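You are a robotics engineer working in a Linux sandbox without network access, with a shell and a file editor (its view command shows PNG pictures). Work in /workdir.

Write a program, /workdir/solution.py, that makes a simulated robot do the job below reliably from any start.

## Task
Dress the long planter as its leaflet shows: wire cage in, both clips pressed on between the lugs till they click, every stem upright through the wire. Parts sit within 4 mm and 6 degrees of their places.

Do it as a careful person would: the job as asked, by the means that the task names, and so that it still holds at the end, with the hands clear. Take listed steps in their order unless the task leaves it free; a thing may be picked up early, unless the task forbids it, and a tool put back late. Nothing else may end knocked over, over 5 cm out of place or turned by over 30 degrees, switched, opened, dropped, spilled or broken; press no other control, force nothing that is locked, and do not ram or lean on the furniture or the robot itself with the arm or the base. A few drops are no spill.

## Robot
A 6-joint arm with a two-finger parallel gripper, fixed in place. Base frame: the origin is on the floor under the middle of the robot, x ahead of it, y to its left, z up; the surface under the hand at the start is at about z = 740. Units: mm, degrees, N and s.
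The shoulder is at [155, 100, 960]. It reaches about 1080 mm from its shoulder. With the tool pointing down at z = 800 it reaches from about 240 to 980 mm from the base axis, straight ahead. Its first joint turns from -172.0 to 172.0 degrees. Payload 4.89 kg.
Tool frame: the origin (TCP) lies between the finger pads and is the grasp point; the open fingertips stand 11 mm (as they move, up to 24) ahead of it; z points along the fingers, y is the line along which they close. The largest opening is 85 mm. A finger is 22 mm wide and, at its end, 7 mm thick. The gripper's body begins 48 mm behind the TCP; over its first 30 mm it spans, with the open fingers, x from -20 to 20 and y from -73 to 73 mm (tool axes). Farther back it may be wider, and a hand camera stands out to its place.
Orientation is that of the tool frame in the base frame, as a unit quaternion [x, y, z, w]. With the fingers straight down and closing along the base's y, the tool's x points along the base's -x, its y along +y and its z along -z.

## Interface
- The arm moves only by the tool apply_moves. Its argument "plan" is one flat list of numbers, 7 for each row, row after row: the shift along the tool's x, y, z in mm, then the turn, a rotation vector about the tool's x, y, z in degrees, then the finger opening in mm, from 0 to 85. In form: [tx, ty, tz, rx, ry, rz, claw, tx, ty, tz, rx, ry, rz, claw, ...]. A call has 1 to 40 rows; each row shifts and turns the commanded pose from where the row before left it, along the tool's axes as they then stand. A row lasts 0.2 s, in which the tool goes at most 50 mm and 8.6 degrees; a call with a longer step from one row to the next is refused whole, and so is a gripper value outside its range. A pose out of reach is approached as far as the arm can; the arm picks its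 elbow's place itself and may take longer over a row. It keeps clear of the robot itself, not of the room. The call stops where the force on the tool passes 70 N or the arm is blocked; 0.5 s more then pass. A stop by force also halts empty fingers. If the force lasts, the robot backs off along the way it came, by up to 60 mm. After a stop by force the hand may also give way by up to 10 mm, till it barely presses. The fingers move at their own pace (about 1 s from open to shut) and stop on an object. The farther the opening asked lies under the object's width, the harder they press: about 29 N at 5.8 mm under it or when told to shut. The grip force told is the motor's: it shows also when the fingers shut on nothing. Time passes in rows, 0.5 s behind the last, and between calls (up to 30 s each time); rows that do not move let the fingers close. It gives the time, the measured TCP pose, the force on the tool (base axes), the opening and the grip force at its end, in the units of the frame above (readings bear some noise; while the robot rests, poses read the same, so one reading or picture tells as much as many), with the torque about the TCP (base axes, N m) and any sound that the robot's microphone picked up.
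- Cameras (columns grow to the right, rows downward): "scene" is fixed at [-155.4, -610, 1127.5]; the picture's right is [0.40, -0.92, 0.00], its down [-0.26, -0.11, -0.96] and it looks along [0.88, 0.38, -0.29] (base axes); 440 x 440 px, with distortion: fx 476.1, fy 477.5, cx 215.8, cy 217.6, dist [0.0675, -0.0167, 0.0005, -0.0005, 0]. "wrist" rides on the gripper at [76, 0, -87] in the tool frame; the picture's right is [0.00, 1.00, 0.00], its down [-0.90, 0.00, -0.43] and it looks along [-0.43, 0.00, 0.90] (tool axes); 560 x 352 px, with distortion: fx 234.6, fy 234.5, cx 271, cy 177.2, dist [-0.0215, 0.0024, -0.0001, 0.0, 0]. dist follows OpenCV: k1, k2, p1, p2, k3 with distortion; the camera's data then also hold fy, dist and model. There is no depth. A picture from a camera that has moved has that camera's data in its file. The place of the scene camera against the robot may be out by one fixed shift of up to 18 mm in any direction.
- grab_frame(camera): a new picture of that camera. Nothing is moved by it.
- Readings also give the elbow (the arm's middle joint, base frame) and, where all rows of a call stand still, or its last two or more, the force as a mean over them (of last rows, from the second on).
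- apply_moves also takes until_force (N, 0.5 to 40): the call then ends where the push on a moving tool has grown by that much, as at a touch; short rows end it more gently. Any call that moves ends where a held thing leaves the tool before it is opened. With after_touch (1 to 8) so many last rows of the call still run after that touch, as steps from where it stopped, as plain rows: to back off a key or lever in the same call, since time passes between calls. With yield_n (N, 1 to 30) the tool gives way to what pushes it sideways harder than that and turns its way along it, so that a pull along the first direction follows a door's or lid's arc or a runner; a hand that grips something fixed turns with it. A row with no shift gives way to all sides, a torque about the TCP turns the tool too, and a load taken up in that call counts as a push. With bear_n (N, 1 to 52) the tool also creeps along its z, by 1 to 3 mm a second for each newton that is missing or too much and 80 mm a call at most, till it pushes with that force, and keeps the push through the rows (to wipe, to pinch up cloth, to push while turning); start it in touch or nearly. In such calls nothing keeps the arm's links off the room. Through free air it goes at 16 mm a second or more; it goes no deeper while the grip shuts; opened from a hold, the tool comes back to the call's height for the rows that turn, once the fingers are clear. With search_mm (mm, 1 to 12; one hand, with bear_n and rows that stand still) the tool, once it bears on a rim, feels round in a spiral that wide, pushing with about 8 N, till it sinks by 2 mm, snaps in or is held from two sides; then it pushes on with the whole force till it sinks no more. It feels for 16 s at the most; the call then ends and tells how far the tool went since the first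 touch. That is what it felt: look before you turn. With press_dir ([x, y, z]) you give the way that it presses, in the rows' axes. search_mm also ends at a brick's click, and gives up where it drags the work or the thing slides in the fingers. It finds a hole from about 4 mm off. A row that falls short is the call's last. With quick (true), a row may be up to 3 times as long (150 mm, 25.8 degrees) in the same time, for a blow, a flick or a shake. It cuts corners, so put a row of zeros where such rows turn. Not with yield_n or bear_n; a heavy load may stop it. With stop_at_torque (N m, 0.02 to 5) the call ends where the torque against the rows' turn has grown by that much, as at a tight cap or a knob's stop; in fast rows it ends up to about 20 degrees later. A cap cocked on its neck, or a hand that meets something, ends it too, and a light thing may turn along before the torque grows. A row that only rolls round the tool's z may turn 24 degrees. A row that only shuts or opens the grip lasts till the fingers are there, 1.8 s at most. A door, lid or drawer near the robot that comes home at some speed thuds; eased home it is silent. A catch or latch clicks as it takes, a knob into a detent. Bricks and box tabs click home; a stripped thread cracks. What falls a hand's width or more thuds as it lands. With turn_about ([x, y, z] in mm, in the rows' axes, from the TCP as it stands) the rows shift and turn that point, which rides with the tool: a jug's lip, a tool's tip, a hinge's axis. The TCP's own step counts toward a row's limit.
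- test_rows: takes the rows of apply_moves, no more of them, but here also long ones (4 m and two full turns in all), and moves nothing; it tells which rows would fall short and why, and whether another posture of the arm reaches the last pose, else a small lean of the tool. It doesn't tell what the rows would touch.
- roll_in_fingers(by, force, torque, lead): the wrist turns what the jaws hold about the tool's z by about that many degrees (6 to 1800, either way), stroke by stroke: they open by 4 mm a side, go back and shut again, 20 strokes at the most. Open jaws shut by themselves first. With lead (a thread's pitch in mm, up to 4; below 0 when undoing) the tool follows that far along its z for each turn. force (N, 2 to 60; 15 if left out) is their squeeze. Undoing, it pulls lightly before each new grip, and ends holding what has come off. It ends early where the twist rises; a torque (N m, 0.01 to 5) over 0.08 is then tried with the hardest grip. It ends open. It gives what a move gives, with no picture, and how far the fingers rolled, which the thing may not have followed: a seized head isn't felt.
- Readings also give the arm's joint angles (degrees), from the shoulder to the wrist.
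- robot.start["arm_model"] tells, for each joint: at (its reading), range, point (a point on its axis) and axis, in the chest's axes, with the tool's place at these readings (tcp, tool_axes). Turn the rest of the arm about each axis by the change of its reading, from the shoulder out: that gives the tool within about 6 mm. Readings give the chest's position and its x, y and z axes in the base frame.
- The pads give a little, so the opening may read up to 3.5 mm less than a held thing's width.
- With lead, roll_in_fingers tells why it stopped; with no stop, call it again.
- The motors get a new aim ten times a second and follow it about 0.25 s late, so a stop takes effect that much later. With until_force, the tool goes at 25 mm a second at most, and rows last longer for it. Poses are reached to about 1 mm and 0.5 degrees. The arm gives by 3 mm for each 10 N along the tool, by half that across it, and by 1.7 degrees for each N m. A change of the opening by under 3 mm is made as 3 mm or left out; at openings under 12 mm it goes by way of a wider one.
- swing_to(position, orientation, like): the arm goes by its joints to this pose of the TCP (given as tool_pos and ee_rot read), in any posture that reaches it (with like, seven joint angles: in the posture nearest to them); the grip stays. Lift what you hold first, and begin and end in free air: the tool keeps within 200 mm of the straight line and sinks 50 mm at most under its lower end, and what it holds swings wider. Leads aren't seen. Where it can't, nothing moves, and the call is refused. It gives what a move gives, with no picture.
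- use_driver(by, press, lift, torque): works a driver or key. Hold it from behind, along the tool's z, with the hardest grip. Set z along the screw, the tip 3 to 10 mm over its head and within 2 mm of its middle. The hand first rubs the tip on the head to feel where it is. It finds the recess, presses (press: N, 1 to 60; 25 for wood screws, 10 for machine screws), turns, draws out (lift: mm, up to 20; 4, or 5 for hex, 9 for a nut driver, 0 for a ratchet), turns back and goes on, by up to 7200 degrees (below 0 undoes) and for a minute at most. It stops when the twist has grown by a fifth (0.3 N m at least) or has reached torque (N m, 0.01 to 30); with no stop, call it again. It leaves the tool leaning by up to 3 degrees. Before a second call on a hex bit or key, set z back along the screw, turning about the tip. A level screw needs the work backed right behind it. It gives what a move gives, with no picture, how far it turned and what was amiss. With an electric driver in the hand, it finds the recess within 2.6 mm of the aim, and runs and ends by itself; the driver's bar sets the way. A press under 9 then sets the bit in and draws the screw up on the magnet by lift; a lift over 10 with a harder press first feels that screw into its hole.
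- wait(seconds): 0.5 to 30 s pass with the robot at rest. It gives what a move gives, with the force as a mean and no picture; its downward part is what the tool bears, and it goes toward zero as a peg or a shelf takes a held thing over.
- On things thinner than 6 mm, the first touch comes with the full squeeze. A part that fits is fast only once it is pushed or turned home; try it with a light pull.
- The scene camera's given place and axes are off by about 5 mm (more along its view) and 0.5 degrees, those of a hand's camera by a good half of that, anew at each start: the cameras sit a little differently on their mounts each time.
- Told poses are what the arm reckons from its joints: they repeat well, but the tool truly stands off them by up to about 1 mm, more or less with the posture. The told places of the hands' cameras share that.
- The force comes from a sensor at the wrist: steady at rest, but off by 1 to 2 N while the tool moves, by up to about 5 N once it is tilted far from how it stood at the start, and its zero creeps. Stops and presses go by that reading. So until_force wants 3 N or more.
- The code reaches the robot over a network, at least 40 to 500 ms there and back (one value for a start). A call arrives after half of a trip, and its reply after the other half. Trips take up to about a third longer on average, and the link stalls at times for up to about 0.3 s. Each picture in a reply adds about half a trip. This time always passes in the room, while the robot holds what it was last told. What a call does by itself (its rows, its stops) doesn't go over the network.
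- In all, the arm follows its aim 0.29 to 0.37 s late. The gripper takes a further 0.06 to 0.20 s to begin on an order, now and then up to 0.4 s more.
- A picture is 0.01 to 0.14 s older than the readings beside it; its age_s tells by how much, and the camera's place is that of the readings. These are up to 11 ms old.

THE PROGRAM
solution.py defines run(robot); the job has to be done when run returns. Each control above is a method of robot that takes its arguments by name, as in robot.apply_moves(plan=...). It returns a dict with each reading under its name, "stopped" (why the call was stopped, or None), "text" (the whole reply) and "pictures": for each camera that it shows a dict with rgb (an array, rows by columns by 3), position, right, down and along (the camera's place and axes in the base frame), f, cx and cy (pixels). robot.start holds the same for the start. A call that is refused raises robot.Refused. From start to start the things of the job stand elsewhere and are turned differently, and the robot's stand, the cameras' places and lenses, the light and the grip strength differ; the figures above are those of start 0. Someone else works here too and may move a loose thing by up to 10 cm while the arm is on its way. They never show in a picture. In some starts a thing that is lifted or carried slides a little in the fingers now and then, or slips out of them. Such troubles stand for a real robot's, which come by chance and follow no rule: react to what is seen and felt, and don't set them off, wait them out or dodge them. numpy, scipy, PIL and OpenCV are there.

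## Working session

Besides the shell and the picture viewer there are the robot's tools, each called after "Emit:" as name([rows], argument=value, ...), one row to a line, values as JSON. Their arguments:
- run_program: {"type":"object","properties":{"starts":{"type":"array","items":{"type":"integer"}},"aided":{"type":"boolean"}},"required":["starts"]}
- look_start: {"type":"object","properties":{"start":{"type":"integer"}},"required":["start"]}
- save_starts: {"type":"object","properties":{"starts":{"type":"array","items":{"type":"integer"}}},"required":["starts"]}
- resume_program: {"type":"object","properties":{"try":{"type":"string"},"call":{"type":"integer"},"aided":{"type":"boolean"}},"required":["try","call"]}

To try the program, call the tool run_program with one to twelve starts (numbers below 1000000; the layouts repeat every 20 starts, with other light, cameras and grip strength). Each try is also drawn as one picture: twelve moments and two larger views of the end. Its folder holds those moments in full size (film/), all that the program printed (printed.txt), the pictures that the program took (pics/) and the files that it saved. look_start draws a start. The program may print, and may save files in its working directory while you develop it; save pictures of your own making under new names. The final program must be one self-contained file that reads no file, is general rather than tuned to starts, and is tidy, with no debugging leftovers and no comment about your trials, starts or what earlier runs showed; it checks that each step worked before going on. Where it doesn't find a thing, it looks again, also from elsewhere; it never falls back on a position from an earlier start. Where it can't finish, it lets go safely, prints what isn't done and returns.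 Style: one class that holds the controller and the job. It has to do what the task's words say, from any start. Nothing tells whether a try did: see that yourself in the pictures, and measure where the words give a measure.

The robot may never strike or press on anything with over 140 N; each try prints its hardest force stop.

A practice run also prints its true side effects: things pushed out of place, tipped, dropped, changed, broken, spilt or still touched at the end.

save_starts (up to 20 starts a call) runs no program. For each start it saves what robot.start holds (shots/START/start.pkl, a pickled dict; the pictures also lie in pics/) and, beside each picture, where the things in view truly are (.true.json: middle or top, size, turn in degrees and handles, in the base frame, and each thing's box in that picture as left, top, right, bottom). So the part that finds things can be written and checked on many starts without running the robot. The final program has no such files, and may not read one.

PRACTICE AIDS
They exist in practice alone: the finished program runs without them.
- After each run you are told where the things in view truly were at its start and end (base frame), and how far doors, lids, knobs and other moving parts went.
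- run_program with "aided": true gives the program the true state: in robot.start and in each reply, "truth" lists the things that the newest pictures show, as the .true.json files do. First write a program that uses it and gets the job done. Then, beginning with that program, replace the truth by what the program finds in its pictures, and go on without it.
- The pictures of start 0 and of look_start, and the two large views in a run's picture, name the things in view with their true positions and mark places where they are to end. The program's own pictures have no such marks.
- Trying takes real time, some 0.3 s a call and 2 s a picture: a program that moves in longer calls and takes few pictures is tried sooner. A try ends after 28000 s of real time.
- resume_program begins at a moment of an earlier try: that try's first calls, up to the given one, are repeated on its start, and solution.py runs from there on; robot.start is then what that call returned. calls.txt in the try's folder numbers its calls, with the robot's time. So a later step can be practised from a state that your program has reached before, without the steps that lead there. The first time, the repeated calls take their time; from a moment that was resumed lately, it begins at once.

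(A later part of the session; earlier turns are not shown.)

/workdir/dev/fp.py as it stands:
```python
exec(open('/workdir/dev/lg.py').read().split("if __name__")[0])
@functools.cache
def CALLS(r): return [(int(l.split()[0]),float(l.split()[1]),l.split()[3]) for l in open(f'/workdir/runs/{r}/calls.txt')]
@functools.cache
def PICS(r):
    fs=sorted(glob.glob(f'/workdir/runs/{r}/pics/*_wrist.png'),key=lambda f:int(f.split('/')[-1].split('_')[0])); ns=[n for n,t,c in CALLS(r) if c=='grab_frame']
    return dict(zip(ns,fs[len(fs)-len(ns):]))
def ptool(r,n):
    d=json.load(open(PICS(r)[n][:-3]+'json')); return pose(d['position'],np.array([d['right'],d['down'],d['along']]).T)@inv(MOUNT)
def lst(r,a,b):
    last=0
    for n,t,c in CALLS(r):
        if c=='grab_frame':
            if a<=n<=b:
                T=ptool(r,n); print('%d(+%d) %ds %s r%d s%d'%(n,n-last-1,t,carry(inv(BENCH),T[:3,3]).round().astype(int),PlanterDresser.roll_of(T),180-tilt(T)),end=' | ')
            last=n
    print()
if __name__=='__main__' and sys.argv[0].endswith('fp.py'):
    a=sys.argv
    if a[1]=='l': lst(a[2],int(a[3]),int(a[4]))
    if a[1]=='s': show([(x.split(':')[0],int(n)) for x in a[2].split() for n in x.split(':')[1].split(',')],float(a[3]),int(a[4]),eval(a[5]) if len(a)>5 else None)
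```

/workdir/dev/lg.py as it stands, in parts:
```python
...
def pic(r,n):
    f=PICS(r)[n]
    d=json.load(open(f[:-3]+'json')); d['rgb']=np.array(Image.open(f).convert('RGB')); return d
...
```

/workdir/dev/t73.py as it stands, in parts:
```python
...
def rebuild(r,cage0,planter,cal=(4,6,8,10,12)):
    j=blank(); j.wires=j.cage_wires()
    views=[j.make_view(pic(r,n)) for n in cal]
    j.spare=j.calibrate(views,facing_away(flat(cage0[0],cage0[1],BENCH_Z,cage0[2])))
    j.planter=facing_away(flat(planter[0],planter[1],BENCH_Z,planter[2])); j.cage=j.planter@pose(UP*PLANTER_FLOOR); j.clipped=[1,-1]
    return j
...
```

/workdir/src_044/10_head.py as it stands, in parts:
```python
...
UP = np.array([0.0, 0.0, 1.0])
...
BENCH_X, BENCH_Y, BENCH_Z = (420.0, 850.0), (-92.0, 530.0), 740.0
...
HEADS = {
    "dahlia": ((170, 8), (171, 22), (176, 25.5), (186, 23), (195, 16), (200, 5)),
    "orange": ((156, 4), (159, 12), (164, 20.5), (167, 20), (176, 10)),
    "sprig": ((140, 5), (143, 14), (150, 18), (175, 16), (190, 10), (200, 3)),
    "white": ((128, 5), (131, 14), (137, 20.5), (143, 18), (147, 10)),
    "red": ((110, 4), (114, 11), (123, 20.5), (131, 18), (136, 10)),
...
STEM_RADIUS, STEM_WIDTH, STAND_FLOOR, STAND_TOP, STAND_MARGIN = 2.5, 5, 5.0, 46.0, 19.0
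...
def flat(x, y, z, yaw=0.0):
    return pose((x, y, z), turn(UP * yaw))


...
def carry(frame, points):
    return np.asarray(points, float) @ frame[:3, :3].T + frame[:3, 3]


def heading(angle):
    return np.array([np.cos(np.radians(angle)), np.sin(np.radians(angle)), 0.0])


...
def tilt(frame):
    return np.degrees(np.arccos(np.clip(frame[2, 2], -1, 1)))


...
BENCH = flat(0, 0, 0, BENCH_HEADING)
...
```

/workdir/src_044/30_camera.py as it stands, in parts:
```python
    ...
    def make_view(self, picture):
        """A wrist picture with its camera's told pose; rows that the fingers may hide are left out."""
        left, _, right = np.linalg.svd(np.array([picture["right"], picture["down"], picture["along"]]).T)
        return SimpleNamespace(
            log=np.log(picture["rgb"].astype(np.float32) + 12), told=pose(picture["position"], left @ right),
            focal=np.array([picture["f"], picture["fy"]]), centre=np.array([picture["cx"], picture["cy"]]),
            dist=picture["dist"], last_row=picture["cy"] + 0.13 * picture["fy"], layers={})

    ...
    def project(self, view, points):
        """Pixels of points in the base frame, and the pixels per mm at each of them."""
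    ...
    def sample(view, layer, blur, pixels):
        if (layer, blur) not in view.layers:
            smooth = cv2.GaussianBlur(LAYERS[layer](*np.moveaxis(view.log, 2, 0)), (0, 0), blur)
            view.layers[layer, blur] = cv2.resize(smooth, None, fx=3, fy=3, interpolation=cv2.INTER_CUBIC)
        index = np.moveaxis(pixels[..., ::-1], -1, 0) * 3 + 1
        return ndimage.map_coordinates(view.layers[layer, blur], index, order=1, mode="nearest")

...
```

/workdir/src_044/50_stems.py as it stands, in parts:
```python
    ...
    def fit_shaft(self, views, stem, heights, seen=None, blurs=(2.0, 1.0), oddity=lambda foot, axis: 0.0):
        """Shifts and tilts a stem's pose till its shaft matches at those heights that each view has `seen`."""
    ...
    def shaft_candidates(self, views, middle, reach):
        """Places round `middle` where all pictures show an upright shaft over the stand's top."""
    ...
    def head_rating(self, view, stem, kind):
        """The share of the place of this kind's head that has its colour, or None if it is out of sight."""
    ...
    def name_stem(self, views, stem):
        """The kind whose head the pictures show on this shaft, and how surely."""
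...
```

```bash
cd /workdir; head -3 runs/044_start118/calls.txt | cut -c1-300; echo 118; python3 dev/fp.py l 044_start118 120 470; echo 119; python3 dev/fp.py l 044_start119 120 501; echo 117; python3 dev/fp.py l 044_start117 110 420
```

```text
1 2.5 s apply_moves
2 2.6 s grab_frame
3 6.1 s apply_moves
118
125(+5) 351s [586 346 991] r-44 s31 | 127(+1) 355s [586 209 990] r45 s31 | 129(+1) 358s [606 279 990] r0 s20 | 131(+1) 363s [630 372 990] r-74 s32 | 133(+1) 371s [629  11 990] r-29 s31 | 135(+1) 375s [657 -93 990] r60 s32 | 142(+6) 398s [645 154 984] r61 s52 | 149(+6) 419s [579 119 990] r44 s32 | 151(+1) 423s [579 257 990] r-44 s31 | 153(+1) 430s [644 556 990] r-59 s32 | 155(+1) 435s [613 439 991] r30 s32 | 162(+6) 458s [658 339 983] r-70 s44 | 168(+5) 479s [585 249 990] r45 s32 | 170(+1) 483s [733 248 990] r135 s31 | 172(+1) 491s [677 -33 991] r15 s32 | 174(+1) 496s [737  71 990] r-75 s31 | 181(+6) 519s [635 136 984] r23 s44 | 187(+5) 540s [570 218 990] r-44 s32 | 189(+1) 544s [719 217 990] r-134 s31 | 191(+1) 557s [701 117 990] r-44 s31 | 193(+1) 561s [702 -12 991] r45 s32 | 200(+6) 589s [706 237 963] r119 s44 | 206(+5) 608s [702 140 990] r89 s32 | 208(+1) 613s [592 252 990] r0 s31 | 210(+1) 623s [644 -26 990] r44 s31 | 212(+1) 628s [645 103 991] r-44 s31 | 219(+6) 651s [589 265 960] r-18 s52 | 226(+6) 675s [694 337 990] r-134 s31 | 229(+2) 685s [671 162 990] r119 s32 | 231(+1) 688s [586 151 990] r75 s32 | 233(+1) 694s [537 338 989] r-44 s32 | 244(+10) 730s [694 336 990] r-134 s31 | 247(+2) 741s [671 162 990] r119 s32 | 249(+1) 749s [643 357 990] r44 s31 | 251(+1) 754s [643 487 989] r-44 s31 | 258(+6) 780s [703 184 961] r119 s48 | 264(+5) 800s [670 100 991] r75 s32 | 266(+1) 804s [592 236 990] r-14 s32 | 268(+1) 811s [585 487 990] r-45 s31 | 270(+1) 815s [585 359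 990] r45 s32 | 277(+6) 843s [586 206 961] r30 s51 | 284(+6) 865s [612 102 991] r90 s32 | 286(+1) 873s [691 293 989] r-134 s32 | 288(+1) 879s [504 243 990] r-14 s32 | 290(+1) 893s [435 448 991] r-15 s31 | 292(+1) 897s [559 519 990] r-104 s32 | 299(+6) 923s [703 315 954] r-95 s55 | 305(+5) 942s [674 353 990] r-59 s19 | 307(+1) 946s [585 297 990] r0 s32 | 309(+1) 956s [503 372 990] r29 s32 | 311(+1) 960s [540 509 990] r-59 s32 | 318(+6) 986s [700 139 951] r121 s68 | 324(+5) 1006s [650 117 991] r45 s20 | 326(+1) 1010s [579 193 991] r-14 s32 | 328(+1) 1015s [712  99 991] r104 s20 | 330(+1) 1025s [524 -60 991] r45 s32 | 332(+1) 1030s [525  83 990] r-45 s31 | 339(+6) 1055s [594 318 949] r-23 s72 | 346(+6) 1078s [651 359 990] r-120 s19 | 349(+2) 1088s [705 217 990] r135 s32 | 351(+1) 1096s [602 366 990] r-74 s20 | 362(+10) 1131s [665 349 990] r-134 s20 | 365(+2) 1142s [679 199 990] r120 s32 | 367(+1) 1150s [619 324 988] r-89 s8 | 369(+1) 1154s [503 335 990] r-15 s32 | 380(+10) 1191s [664 348 990] r-134 s19 | 383(+2) 1201s [679 198 990] r120 s32 | 385(+1) 1210s [582 -46 991] r44 s31 | 387(+1) 1215s [582  96 990] r-45 s31 | 394(+6) 1237s [581 163 949] r19 s72 | 401(+6) 1260s [626 106 990] r104 s20 | 403(+1) 1268s [694 253 990] r-134 s31 | 405(+1) 1277s [603 149 989] r75 s8 | 407(+1) 1282s [492 200 990] r-15 s32 | 409(+1) 1286s [599 152 990] r60 s8 | 411(+1) 1295s [711 233 989] r0 s14 | 413(+1) 1299s [ 572  220 1197] r0 s2 | 415(+1) 1303s [709 232 990] r0 s13 | 417(+1) 1307s [700 421 990] r0 s13 | 419(+1) 1312s [ 471  219 1176] r0 s11 | 421(+1) 1316s [708 232 990] r0 s14 | 423(+1) 1321s [692 421 990] r0 s13 | 425(+1) 1325s [ 579  194 1197] r35 s1 | 427(+1) 1329s [706 232 990] r0 s13 | 429(+1) 1334s [ 580  244 1198] r-34 s2 | 431(+1) 1338s [709 232 989] r0 s14 | 433(+1) 1344s [626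 106 990] r105 s20 | 435(+1) 1353s [695 254 989] r-134 s31 | 437(+1) 1361s [604 150 989] r75 s8 | 439(+1) 1366s [492 200 990] r-15 s32 | 441(+1) 1371s [600 152 989] r60 s8 | 443(+1) 1380s [711 233 990] r0 s14 | 445(+1) 1384s [ 572  219 1197] r0 s1 | 447(+1) 1388s [708 232 990] r0 s13 | 449(+1) 1393s [703 421 990] r0 s14 | 451(+1) 1398s [ 470  219 1177] r0 s10 | 453(+1) 1402s [709 232 990] r0 s14 | 455(+1) 1406s [690 421 991] r0 s13 | 457(+1) 1411s [ 579  194 1197] r35 s1 | 459(+1) 1415s [707 232 990] r0 s13 | 461(+1) 1419s [ 579  245 1197] r-35 s1 | 463(+1) 1423s [708 232 990] r0 s14 | 465(+1) 1430s [626 107 990] r105 s20 | 467(+1) 1438s [695 254 990] r-134 s31 | 469(+1) 1446s [604 150 990] r74 s8 | 
119
121(+5) 368s [583 106 990] r45 s31 | 123(+1) 373s [583 243 990] r-45 s32 | 125(+1) 379s [547 -10 990] r-30 s31 | 127(+1) 384s [ 576 -115  991] r59 s31 | 134(+6) 413s [649 282 987] r-49 s44 | 141(+6) 434s [577 333 990] r-44 s32 | 143(+1) 439s [578 195 991] r44 s32 | 145(+1) 445s [667 418 989] r29 s32 | 147(+1) 450s [698 534 990] r-59 s32 | 154(+6) 476s [642 125 983] r12 s44 | 160(+5) 497s [601 220 990] r-60 s32 | 162(+1) 502s [745 182 990] r-149 s32 | 164(+1) 510s [606  -1 990] r-30 s32 | 166(+1) 515s [ 620 -103  990] r45 s32 | 173(+6) 544s [632 312 982] r-9 s34 | 179(+5) 565s [568 234 990] r44 s31 | 181(+1) 570s [717 235 989] r135 s32 | 183(+1) 577s [588 309 990] r0 s20 | 185(+1) 582s [615 208 990] r74 s31 | 196(+10) 616s [568 234 990] r44 s31 | 198(+1) 621s [716 234 990] r134 s32 | 200(+1) 634s [632 -47 990] r44 s32 | 202(+1) 639s [632  82 990] r-45 s32 | 209(+6) 662s [705 205 962] r-129 s42 | 215(+5) 683s [699 311 990] r-89 s32 | 217(+1) 688s [587 200 990] r0 s32 | 219(+1) 697s [639 465 991] r-44 s31 | 221(+1) 702s [639 336 990] r44 s31 | 228(+6) 730s [588 180 963] r46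 s60 | 235(+6) 754s [689 114 990] r134 s31 | 238(+2) 765s [690 272 990] r-135 s32 | 240(+1) 774s [611  82 990] r89 s32 | 242(+1) 779s [503 222 990] r-15 s32 | 253(+10) 814s [689 115 990] r134 s31 | 256(+2) 825s [689 272 990] r-134 s32 | 258(+1) 836s [696 463 990] r-45 s32 | 260(+1) 841s [696 334 990] r45 s31 | 267(+6) 864s [697 267 962] r-118 s48 | 274(+6) 886s [666 351 990] r-75 s32 | 276(+1) 891s [587 215 989] r14 s32 | 278(+1) 899s [575 -51 989] r44 s31 | 280(+1) 904s [574  78 990] r-45 s32 | 287(+6) 932s [580 244 959] r-18 s52 | 294(+6) 956s [686 317 990] r-135 s32 | 297(+2) 967s [686 159 990] r134 s31 | 299(+1) 976s [607 296 989] r-90 s20 | 301(+1) 991s [561 500 990] r-75 s32 | 303(+1) 996s [490 377 990] r15 s32 | 310(+6) 1021s [704 138 952] r122 s65 | 316(+5) 1043s [580 154 991] r0 s31 | 318(+1) 1048s [669 271 990] r-75 s31 | 320(+1) 1054s [655 108 990] r45 s20 | 322(+1) 1059s [785  69 990] r135 s32 | 333(+10) 1094s [579 153 991] r0 s32 | 335(+1) 1099s [717 216 990] r-105 s20 | 337(+1) 1110s [573 472 991] r-45 s32 | 339(+1) 1115s [574 330 990] r44 s32 | 346(+6) 1140s [692 314 952] r-98 s68 | 352(+5) 1163s [575 257 990] r14 s32 | 354(+1) 1168s [722 172 990] r104 s31 | 356(+1) 1173s [681 271 989] r60 s8 | 358(+1) 1184s [452 -63 990] r45 s31 | 360(+1) 1189s [452  79 990] r-45 s32 | 367(+6) 1211s [586 142 949] r18 s72 | 377(+9) 1249s [482 293 989] r-79 s16 | 379(+1) 1253s [569 216 989] r0 s18 | 381(+1) 1256s [393 216 990] r0 s20 | 383(+1) 1261s [483 140 990] r79 s16 | 393(+9) 1303s [517 250 856] r-75 s47 | 395(+1) 1310s [588 135 952] r19 s72 | 402(+6) 1338s [699  62 989] r134 s32 | 405(+2) 1349s [673 252 990] r-120 s32 | 407(+1) 1358s [613 128 988] r89 s7 | 409(+1) 1362s [497 117 990] r14 s32 | 420(+10) 1398s [646  92 990] r119 s19 | 422(+1) 1407s [674 253 991] r-119 s32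 | 424(+1) 1416s [510  80 990] r-45 s31 | 426(+1) 1421s [511 -62 990] r44 s32 | 433(+6) 1446s [579 296 950] r-18 s72 | 440(+6) 1469s [595 301 989] r-59 s8 | 442(+1) 1473s [691 368 990] r-134 s31 | 444(+1) 1483s [559 195 990] r14 s32 | 446(+1) 1488s [670 132 990] r104 s31 | 448(+1) 1495s [718 105 989] r134 s31 | 450(+1) 1500s [581 105 990] r44 s32 | 452(+1) 1509s [575 332 990] r-45 s32 | 454(+1) 1514s [692 347 990] r-119 s32 | 456(+1) 1520s [728 202 990] r-134 s32 | 458(+1) 1525s [579 202 990] r-45 s32 | 460(+1) 1533s [567 233 990] r44 s32 | 462(+1) 1537s [669 261 989] r119 s20 | 464(+1) 1543s [720  94 990] r105 s32 | 466(+1) 1548s [583 173 990] r14 s32 | 468(+1) 1552s [682 188 989] r60 s7 | 470(+1) 1557s [733 161 989] r134 s20 | 472(+1) 1566s [640  86 990] r104 s31 | 474(+1) 1576s [690 272 990] r-134 s32 | 476(+1) 1583s [638 341 990] r-60 s32 | 478(+1) 1587s [586 215 990] r14 s31 | 480(+1) 1597s [687 160 989] r134 s32 | 483(+2) 1607s [687 317 990] r-135 s31 | 485(+1) 1614s [716 215 990] r-105 s19 | 487(+1) 1619s [635 153 990] r0 s19 | 489(+1) 1624s [574 254 990] r14 s31 | 491(+1) 1628s [644 332 991] r-44 s20 | 493(+1) 1635s [674 253 990] r-119 s32 | 496(+2) 1645s [660 102 990] r134 s20 | 498(+1) 1655s [595 302 990] r-59 s8 | 500(+1) 1660s [690 370 990] r-135 s32 | 
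117
115(+6) 303s [696 170 983] r118 s48 | 121(+5) 324s [520 195 898] r75 s26 | 123(+1) 328s [ 697  169 1000] r119 s50 | 129(+5) 347s [614 126 990] r44 s32 | 131(+1) 352s [615 263 990] r-44 s31 | 133(+1) 354s [586 196 990] r0 s32 | 135(+1) 359s [658 101 990] r75 s31 | 146(+10) 386s [614 126 990] r45 s32 | 148(+1) 390s [614 264 990] r-44 s31 | 150(+1) 396s [574  -2 990] r-29 s31 | 152(+1) 400s [ 603 -107  991] r60 s32 | 159(+6) 426s [693 311 984] r-112 s48 | 165(+5) 445s [613 354 990] r-44 s32 | 167(+1) 449s [613 217 989] r45 s31 | 169(+1) 454s [598 435 989] r30 s31 | 171(+1) 458s [629 550 989] r-59 s31 | 178(+6) 482s [702 140 985] r141 s45 | 184(+5) 503s [609 225 990] r-44 s32 | 186(+1) 508s [758 225 989] r-134 s31 | 188(+1) 513s [682  49 990] r-75 s32 | 190(+1) 518s [622 -55 991] r15 s32 | 197(+6) 542s [670 334 980] r-12 s35 | 203(+5) 561s [607 257 990] r44 s32 | 205(+1) 565s [755 257 990] r135 s32 | 207(+1) 577s [656 -35 990] r44 s32 | 209(+1) 581s [656  94 990] r-45 s31 | 216(+6) 606s [736 204 963] r119 s45 | 222(+5) 626s [621 218 990] r0 s32 | 224(+1) 630s [733 329 990] r-90 s31 | 226(+1) 633s [654 297 989] r-44 s31 | 228(+1) 637s [774 259 990] r-134 s19 | 240(+11) 676s [621 218 990] r0 s32 | 242(+1) 681s [733 330 990] r-90 s31 | 244(+1) 690s [598  88 990] r-44 s32 | 246(+1) 695s [598 -42 991] r45 s31 | 253(+6) 722s [617 214 958] r8 s52 | 260(+6) 745s [722 138 990] r134 s32 | 263(+2) 754s [723 296 990] r-134 s31 | 265(+1) 764s [626 480 990] r-44 s31 | 267(+1) 768s [626 352 990] r45 s31 | 274(+6) 791s [729 284 963] r-115 s47 | 281(+6) 809s [703 371 990] r-74 s32 | 283(+1) 813s [621 264 990] r0 s31 | 285(+1) 816s [653 185 990] r45 s32 | 287(+1) 823s [568 355 990] r45 s32 | 289(+1) 827s [568 483 989] r-44 s31 | 296(+6) 850s [620 279 959] r-28 s53 | 303(+6) 876s [499 240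 846] r-44 s26 | 305(+1) 881s [609 272 945] r-36 s70 | 312(+6) 909s [495 244 837] r-44 s41 | 314(+1) 914s [612 269 929] r-33 s73 | 321(+6) 940s [493 246 823] r-44 s45 | 323(+1) 946s [625 275 923] r-26 s88 | 331(+7) 967s [483 291 989] r-79 s16 | 333(+1) 971s [569 215 990] r0 s19 | 335(+1) 973s [392 215 990] r0 s20 | 337(+1) 977s [482 139 989] r80 s16 | 339(+1) 995s [ 593  296 1070] r-79 s11 | 341(+1) 998s [ 630  208 1080] r-24 s9 | 343(+1) 1001s [ 535  187 1071] r25 s10 | 345(+1) 1004s [ 596  168 1077] r80 s6 | 347(+1) 1016s [471 301 989] r-79 s16 | 349(+1) 1019s [557 225 990] r0 s19 | 351(+1) 1022s [381 225 990] r0 s21 | 353(+1) 1025s [471 149 990] r80 s15 | 363(+9) 1070s [517 244 864] r-74 s26 | 365(+1) 1075s [619 277 962] r-29 s52 | 372(+6) 1100s [501 237 851] r-44 s27 | 374(+1) 1106s [611 274 951] r-37 s66 | 388(+13) 1155s [483 291 989] r-80 s16 | 390(+1) 1159s [568 215 989] r0 s19 | 392(+1) 1161s [393 215 990] r0 s20 | 394(+1) 1165s [482 138 990] r80 s16 | 396(+1) 1181s [ 592  296 1070] r-79 s11 | 398(+1) 1184s [ 629  208 1080] r-25 s8 | 400(+1) 1187s [ 535  186 1070] r25 s11 | 402(+1) 1190s [ 596  168 1076] r80 s6 | 404(+1) 1202s [473 272 989] r-79 s16 | 406(+1) 1206s [559 196 990] r0 s19 | 408(+1) 1208s [384 197 989] r0 s21 | 410(+1) 1212s [473 121 990] r79 s15 | 420(+9) 1255s [517 245 870] r-74 s47 | 
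```

```bash
cd /workdir && echo 115; python3 dev/fp.py l 044_start115 0 200; cat src/55_stray.py
```

```text
115
2(+1) 3s [ 572  219 1197] r0 s1 | 4(+1) 6s [558 226 978] r0 s13 | 6(+1) 8s [622 226 980] r0 s33 | 8(+1) 12s [506 202 977] r-89 s4 | 10(+1) 16s [435 227 979] r0 s26 | 12(+1) 20s [506 250 976] r89 s4 | 14(+1) 36s [ 572  219 1197] r0 s2 | 16(+1) 39s [707 225 978] r0 s14 | 18(+1) 43s [ 572  219 1197] r0 s2 | 20(+1) 47s [559 228 978] r0 s13 | 22(+1) 50s [506 229 922] r-2 s0 | 26(+3) 60s [658 228 955] r5 s0 | 34(+7) 81s [709 227 983] r0 s13 | 35(+0) 83s [709 227 984] r0 s13 | 37(+1) 85s [ 572  424 1037] r10 s26 | 39(+1) 87s [ 589  366 1029] r50 s31 | 41(+1) 90s [ 651  329 1020] r89 s35 | 43(+1) 100s [ 572   13 1037] r-9 s25 | 45(+1) 102s [ 590   71 1029] r-50 s31 | 47(+1) 104s [ 650  107 1020] r-90 s36 | 49(+1) 116s [ 582  399 1037] r30 s26 | 51(+1) 118s [ 618  350 1029] r69 s30 | 53(+1) 121s [ 688  337 1020] r110 s36 | 55(+1) 132s [ 582   39 1037] r-29 s26 | 57(+1) 134s [ 618   88 1029] r-70 s31 | 59(+1) 137s [ 688  101 1020] r-109 s35 | 61(+1) 147s [ 572  454 1037] r-10 s26 | 63(+1) 149s [ 569  392 1030] r30 s31 | 65(+1) 152s [ 613  337 1020] r69 s36 | 67(+1) 161s [ 573  -15 1037] r9 s26 | 69(+1) 163s [ 569   47 1030] r-30 s31 | 71(+1) 166s [ 613  102 1021] r-69 s36 | 73(+1) 180s [709 228 984] r0 s13 | 75(+1) 183s [ 572  219 1198] r0 s1 | 77(+1) 187s [529 449 983] r0 s13 | 79(+1) 193s [471 451 862] r-6 s20 | 83(+3) 205s [667 129 881] r-84 s20 | 101(+17) 239s [709 228 988] r0 s13 | 103(+1) 243s [ 572  218 1198] r0 s1 | 105(+1) 247s [526  10 989] r0 s13 | 107(+1) 253s [465   8 863] r-6 s19 | 111(+3) 265s [647 326 880] r95 s20 | 119(+7) 283s [709 228 989] r0 s14 | 121(+1) 288s [521 423 989] r45 s32 | 123(+1) 293s [522 517 988] r-44 s32 | 130(+6) 314s [640 228 990]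 r0 s45 | 136(+5) 331s [587 163 990] r45 s32 | 138(+1) 335s [587 291 990] r-44 s32 | 140(+1) 340s [581 533 991] r-44 s32 | 142(+1) 344s [581 424 991] r44 s32 | 149(+6) 368s [672 161 984] r130 s48 | 155(+5) 388s [586 114 991] r44 s32 | 157(+1) 392s [587 251 990] r-44 s32 | 159(+1) 395s [558 184 990] r0 s32 | 161(+1) 399s [629  89 989] r74 s32 | 172(+10) 424s [587 114 991] r44 s32 | 174(+1) 428s [586 251 989] r-44 s32 | 176(+1) 433s [614  23 991] r-60 s32 | 178(+1) 437s [586 -82 991] r29 s32 | 185(+6) 461s [658 296 976] r-116 s38 | 191(+5) 481s [577 341 991] r-45 s32 | 193(+1) 485s [577 204 991] r44 s32 | 195(+1) 489s [ 572  426 1037] r10 s26 | 197(+1) 491s [ 589  367 1030] r50 s31 | 199(+1) 494s [ 651  330 1020] r90 s35 | 

    # ------------------------------------------------------------------ finding a fallen stem

    def unexplained(self, view, points):
        """Whether the picture shows these points, and no known stem before or behind them."""
        if "free" not in view.layers:
            view.layers["free"] = np.ones(view.log.shape[:2], np.uint8)
            for stem in self.stems:
                head = np.array(HEADS[stem.kind])
                heights = np.arange(0, head[-1, 0], 2.0)
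                pixels, scale = self.project(view, carry(stem.pose, heights[:, None] * UP))
                for pixel, radius in zip(pixels, scale[:, 0] * (np.interp(heights, *head.T, left=STEM_RADIUS) + 2)):
                    cv2.circle(view.layers["free"], pixel.round().astype(int).tolist(), int(radius) + 1, 0, -1)
        pixels = self.project(view, points)[0]
        free = ndimage.map_coordinates(view.layers["free"], np.moveaxis(pixels[..., ::-1], -1, 0), order=0)
        return free * self.in_sight(view, pixels)

    def agreed(self, views, points, ratings):
        """How well the pictures agree that a thing is at these points, given each one's ratings."""
        seen = np.array([self.unexplained(view, points) for view in views])
        return ((np.sqrt(ratings) * seen).sum(0) / np.maximum(seen.sum(0), 0.7 * len(views))) ** 2

    def among_wires(self, points):
        return (np.abs(carry(inv(self.cage), points)) < (*PLANTER_HALF, CAGE_DECKS[1] + 6)).all(-1)

    def stray_rating(self, views, points, tangents, blur):
        """How well an unknown shaft shows at these points. What runs level through the cage is its wire."""
        wire = self.among_wires(points) & (np.abs(tangents[..., 2]) < 0.4)
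        return ~wire * self.agreed(views, points, [self.shaft_rating(view, points, tangents, blur) for view in views])

    def stray_lines(self, views, middle):
        """The poses of the best few pieces of shaft round `middle` that belong to no known stem."""
        y = carry(inv(BENCH), middle)[1]
        grid = np.mgrid[BENCH_X[0] - 20:BENCH_X[1]:4, y - 150:y + 150:4, BENCH_Z + 3:BENCH_Z + 150:5]
        grid = carry(BENCH, np.moveaxis(grid, 0, -1))
        greens = [self.sample(view, "shaft", 1.0, pixels) - self.sample(view, "shaft", 4.0, pixels)
                  for view, pixels in ((view, self.project(view, grid)[0]) for view in views)]
        votes = self.agreed(views, grid, np.tanh(4 * np.maximum(greens, 0))) * ~self.among_wires(grid)
        peaks = (votes == ndimage.maximum_filter(votes, 5)) & (votes > 0.01)
        axes = np.array([heading(yaw) * np.cos(rise) + UP * np.sin(rise) for rise in np.radians(np.arange(0, 89, 4))
                         for yaw in np.arange(0, 360, 4 / np.cos(rise))])
        lines = []
        for seed in grid[peaks][np.argsort(-votes[peaks])][:40]:
            points = seed + axes[:, None] * np.arange(-64, 65, 8)[:, None]
            ratings = self.stray_rating(views, points, axes[:, None], 1.2) * (points[..., 2] > BENCH_Z)
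            ratings = ndimage.uniform_filter1d(np.sqrt(ratings), 11, mode="constant") ** 2
            axis, step = np.unravel_index(ratings.argmax(), ratings.shape)
            lines.append((ratings.max(), standing(points[axis, step], axes[axis], 0)))
        best = []
        for score, line in sorted(lines, key=lambda item: -item[0]):
            if score > 0.05 and all(np.hypot(*(inv(other) @ line)[:2, 3]) > 20 for other in best):
                best.append(line)
                print("line %.2f" % score, carry(inv(BENCH), line[:3, 3]).round(), "t%d" % tilt(line), end=" ")  # debug
        return best[:3]

    def along_line(self, views, line, kind):
        """The likeliest pose of a stem of this kind on a line, and how well its shaft and its head show."""
        bare, (height, radius) = HEADS[kind][0][0], widest(kind)
        options = []
        for way in (line, line @ nudge([0, 0, 0, 180, 0, 0])):
            heights = np.arange(-bare - 20, bare, 1.0)
            profile = self.stray_rating(views, carry(way, heights[:, None] * UP), way[:3, 2], 1.0)
            for foot in range(20, bare + 21):
                stem = way @ pose(UP * heights[foot])
                shaft, beyond = profile[foot:foot + bare - 4].mean(), profile[foot - 20:foot].mean()
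                head = np.mean([self.head_rating(view, stem, kind) or 0 for view in views])
                underside = carry(stem, UP * height)[2] - 0.6 * radius * np.hypot(*stem[:2, 2])
                sunk = max(BENCH_Z - underside, BENCH_Z - 8 - stem[2, 3], 0)
                end = profile[foot:foot + 20].mean() - beyond
                worth = (shaft + 0.3 * end) / (profile.max() + 0.05) + 0.4 * head - 0.05 * sunk
                options.append((worth, stem, shaft, head))
        return max(options, key=lambda option: option[0])[1:]

    def measure_stray(self, kind, line):
        """Looks closely at a piece of shaft. Gives how well it shows as a stem of this kind, and that stem's pose."""
        views = []
        for roll, slant in ((-80, 30), (0, -5), (0, 35), (80, 30)):
            tool = self.viewpoint(line[:3, 3], BENCH_HEADING + roll, slant)
            if self.in_reach(tool) and self.clearance(tool, self.hand_points(85), []) > 20:
                self.travel(tool)
                views.append(self.snap())
        heights = np.arange(-40, 41, 2.0)
        for blurs in ((3.0, 2.0, 1.0), (1.0,)):
            seen = np.array([self.unexplained(view, carry(line, heights[:, None] * UP)) for view in views])
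            line = self.fit_shaft(views, line, heights, seen, blurs)[0]
            stem, shaft, head = self.along_line(views, line, kind)
            half = HEADS[kind][0][0] / 2
            line, heights = stem @ pose(UP * half), np.arange(3 - half, half - 5, 2.0)
        print("stray %.2f %.2f" % (shaft, head), carry(inv(BENCH), stem[:3, 3]).round(), (stem[:3, 2] @ BENCH[:3, :3] * 100).round())  # debug
        return shaft * head * (1.8 if kind == "sprig" else 1.0), stem

    def sweep_bench(self, near):
        """Pieces of unknown shafts, from one part of the bench after another, first near a point."""
        middles = [carry(BENCH, (np.mean(BENCH_X) - 30, np.mean(BENCH_Y) + y, BENCH_Z + 40)) for y in (-200, 0, 200)]
        for middle in sorted(middles, key=lambda middle: np.linalg.norm(middle - near)):
            views = [self.look(middle, BENCH_HEADING + roll, slant, 400)
                     for roll, slant in ((-80, 25), (-25, 5), (25, 25), (80, 20))]
            yield from self.stray_lines(views, middle)

    def find_stray(self, kind, near, expected):
        """The pose of a fallen stem of this kind, on the expected lines or anywhere on the bench, or None."""
        best, best_score = None, 0.06
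        for line in itertools.chain(expected, self.sweep_bench(near)):
            score, stem = self.measure_stray(kind, line)
            if score > best_score:
                best, best_score = stem, score
            if score > 0.135:
                break
        return best
```

```bash
cd /workdir && cat > dev/t85.py <<'E'
exec(open('/workdir/dev/t73.py').read())
r='044_start115'
j=rebuild(r,(518,-195,-138),(624,-302,-130)); j.stems=[]
for ns,end,true in (((37,39,41),1,(837,-152)),((43,45,47),-1,(481,-533)),((49,51,53),1,(837,-152)),((55,57,59),-1,(481,-533))):
    views=[j.make_view(pic(r,n)) for n in ns]
    middle = carry(BENCH, (np.mean(BENCH_X) + 15, np.mean(BENCH_Y) + 220 * end, 860))
    cands=j.shaft_candidates(views, middle, 200)
    print(ns,len(cands))
    for place in cands+[flat(*true,745)]:
        stem, _ = j.fit_shaft(views, place, np.arange(STAND_TOP, 108, 2))
        kind, _ = j.name_stem(views, stem)
        stem, ratings = j.fit_shaft(views, stem, np.arange(STAND_TOP, HEADS[kind][0][0] - 8, 2), blurs=(1.0,))
        kind, sureness = j.name_stem(views, stem)
        d=np.hypot(*(carry(stem,UP*100)[:2]-true))
        if d<25 or sureness>0.45: print('  d%.0f'%d,kind,'%.2f'%sureness,'shaft %.2f'%(np.mean(np.sqrt(ratings)) ** 2),ratings.round(2),'t%.0f'%tilt(stem),[j.head_rating(v,stem,'sprig') for v in views] if d<25 else '')
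    stem=flat(*true,745)
    spots=[(0,0,0)]+[radius*heading(a) for radius in (5,10) for a in range(0,360,90)]
    for v in views:
        px=j.project(v,carry(stem,np.array(spots)+UP*158))[0]
        w,y=j.sample(v,'wire',1.0,px),j.sample(v,'yellow',1.0,px)
        print('   wire',w.round(2),'yellow',y.round(2))
E
python3 dev/t85.py; python3 dev/fp.py s "044_start115:39,45,121 044_start117:123,129,283,296,305,314 044_start118:380,394,401,403,405,413" 0.9 3
```

```text
(37, 39, 41) 6
  d132 dahlia 0.84 shaft 0.37 [0.46 0.36 0.3 ] t3 
  d70 white 0.80 shaft 0.36 [0.23 0.44 0.43] t3 
  d64 white 0.80 shaft 0.29 [0.16 0.3  0.46] t3 
  d115 red 0.77 shaft 0.30 [0.16 0.45 0.33] t4 
  d166 red 0.86 shaft 0.27 [0.08 0.44 0.38] t5 
  d66 orange 0.92 shaft 0.20 [0.03 0.32 0.37] t3 
  d1 white 0.34 shaft 0.07 [0.05 0.12 0.05] t2 [np.float64(0.11764705882352941), np.float64(0.11764705882352941), np.float64(0.29411764705882354)]
   wire [-0.02 -0.04 -0.01 -0.05 -0.05 -0.11 -0.06 -0.1  -0.09] yellow [0.16 0.19 0.16 0.19 0.26 0.19 0.22 0.31 0.3 ]
   wire [-0.02 -0.01 -0.01 -0.03 -0.06 -0.01 -0.03 -0.03 -0.04] yellow [0.16 0.2  0.12 0.16 0.28 0.23 0.16 0.19 0.17]
   wire [-0.04 -0.04 -0.02 -0.02 -0.05 -0.01 -0.01 -0.03 -0.04] yellow [0.21 0.24 0.17 0.18 0.19 0.24 0.18 0.19 0.17]
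(43, 45, 47) 13
  d65 orange 1.00 shaft 0.39 [0.54 0.2  0.48] t2 
  d70 white 0.80 shaft 0.38 [0.22 0.52 0.44] t2 
  d63 white 0.80 shaft 0.37 [0.13 0.5  0.57] t3 
  d165 red 0.52 shaft 0.36 [0.25 0.54 0.31] t2 
  d1 white 0.08 shaft 0.11 [0.15 0.06 0.14] t3 [np.float64(0.0), np.float64(0.0), np.float64(0.0)]
  d72 orange 0.94 shaft 0.09 [0.04 0.   0.49] t11 
  d54 white 0.78 shaft 0.08 [0.   0.05 0.39] t8 
  d1 white 0.08 shaft 0.11 [0.15 0.06 0.14] t3 [np.float64(0.0), np.float64(0.0), np.float64(0.0)]
   wire [-0.1  -0.07 -0.13 -0.08 -0.09 -0.12 -0.1  -0.07 -0.07] yellow [0.36 0.33 0.38 0.35 0.37 0.27 0.29 0.32 0.32]
   wire [-0.09 -0.05 -0.1  -0.06 -0.09 -0.06 -0.11 -0.07 -0.1 ] yellow [0.4  0.34 0.42 0.35 0.4  0.33 0.4  0.29 0.42]
   wire [-0.06 -0.06 -0.05 -0.05 -0.1  -0.05 -0.07 -0.07 -0.06] yellow [0.37 0.34 0.37 0.33 0.36 0.34 0.28 0.31 0.32]
(49, 51, 53) 8
  d71 white 0.80 shaft 0.36 [0.29 0.44 0.37] t3 
  d64 white 0.80 shaft 0.30 [0.13 0.35 0.48] t3 
  d114 red 0.86 shaft 0.29 [0.3  0.34 0.22] t3 
  d131 dahlia 0.83 shaft 0.30 [0.46 0.33 0.14] t3 
  d66 orange 0.90 shaft 0.29 [0.46 0.27 0.17] t3 
  d165 red 0.88 shaft 0.18 [0.02 0.37 0.29] t5 
  d61 orange 0.60 shaft 0.18 [0.48 0.1  0.07] t13 
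  d1 white 0.34 shaft 0.08 [0.11 0.03 0.11] t3 [np.float64(0.11764705882352941), np.float64(0.11764705882352941), np.float64(0.23529411764705882)]
   wire [-0.02 -0.01 -0.03 -0.05 -0.05 -0.01 -0.05 -0.06 -0.08] yellow [0.15 0.17 0.18 0.17 0.27 0.18 0.2  0.24 0.25]
   wire [-0.02 -0.02 -0.01 -0.03 -0.05 -0.02 -0.02 -0.03 -0.05] yellow [0.19 0.26 0.12 0.17 0.24 0.27 0.13 0.19 0.18]
   wire [-0.05 -0.02 -0.03 -0.02 -0.03 -0.01 -0.01 -0.06 -0.02] yellow [0.25 0.22 0.25 0.19 0.2  0.22 0.24 0.2  0.15]
(55, 57, 59) 13
  d63 white 0.80 shaft 0.52 [0.47 0.54 0.55] t2 
  d70 white 0.80 shaft 0.48 [0.51 0.51 0.4 ] t3 
  d66 orange 1.00 shaft 0.28 [0.44 0.28 0.16] t2 
  d64 orange 0.80 shaft 0.24 [0.44 0.21 0.13] t5 
  d1 white 0.02 shaft 0.08 [0.16 0.02 0.1 ] t3 [np.float64(0.0), np.float64(0.0), np.float64(0.0)]
   wire [-0.08 -0.06 -0.08 -0.05 -0.08 -0.08 -0.07 -0.06 -0.07] yellow [0.35 0.3  0.35 0.33 0.41 0.32 0.33 0.32 0.4 ]
   wire [-0.08 -0.06 -0.1  -0.06 -0.07 -0.05 -0.09 -0.07 -0.09] yellow [0.39 0.35 0.43 0.37 0.39 0.34 0.38 0.31 0.39]
   wire [-0.04 -0.05 -0.05 -0.05 -0.07 -0.05 -0.19 -0.07 -0.06] yellow [0.29 0.32 0.28 0.3  0.31 0.36 0.22 0.28 0.3 ]
```

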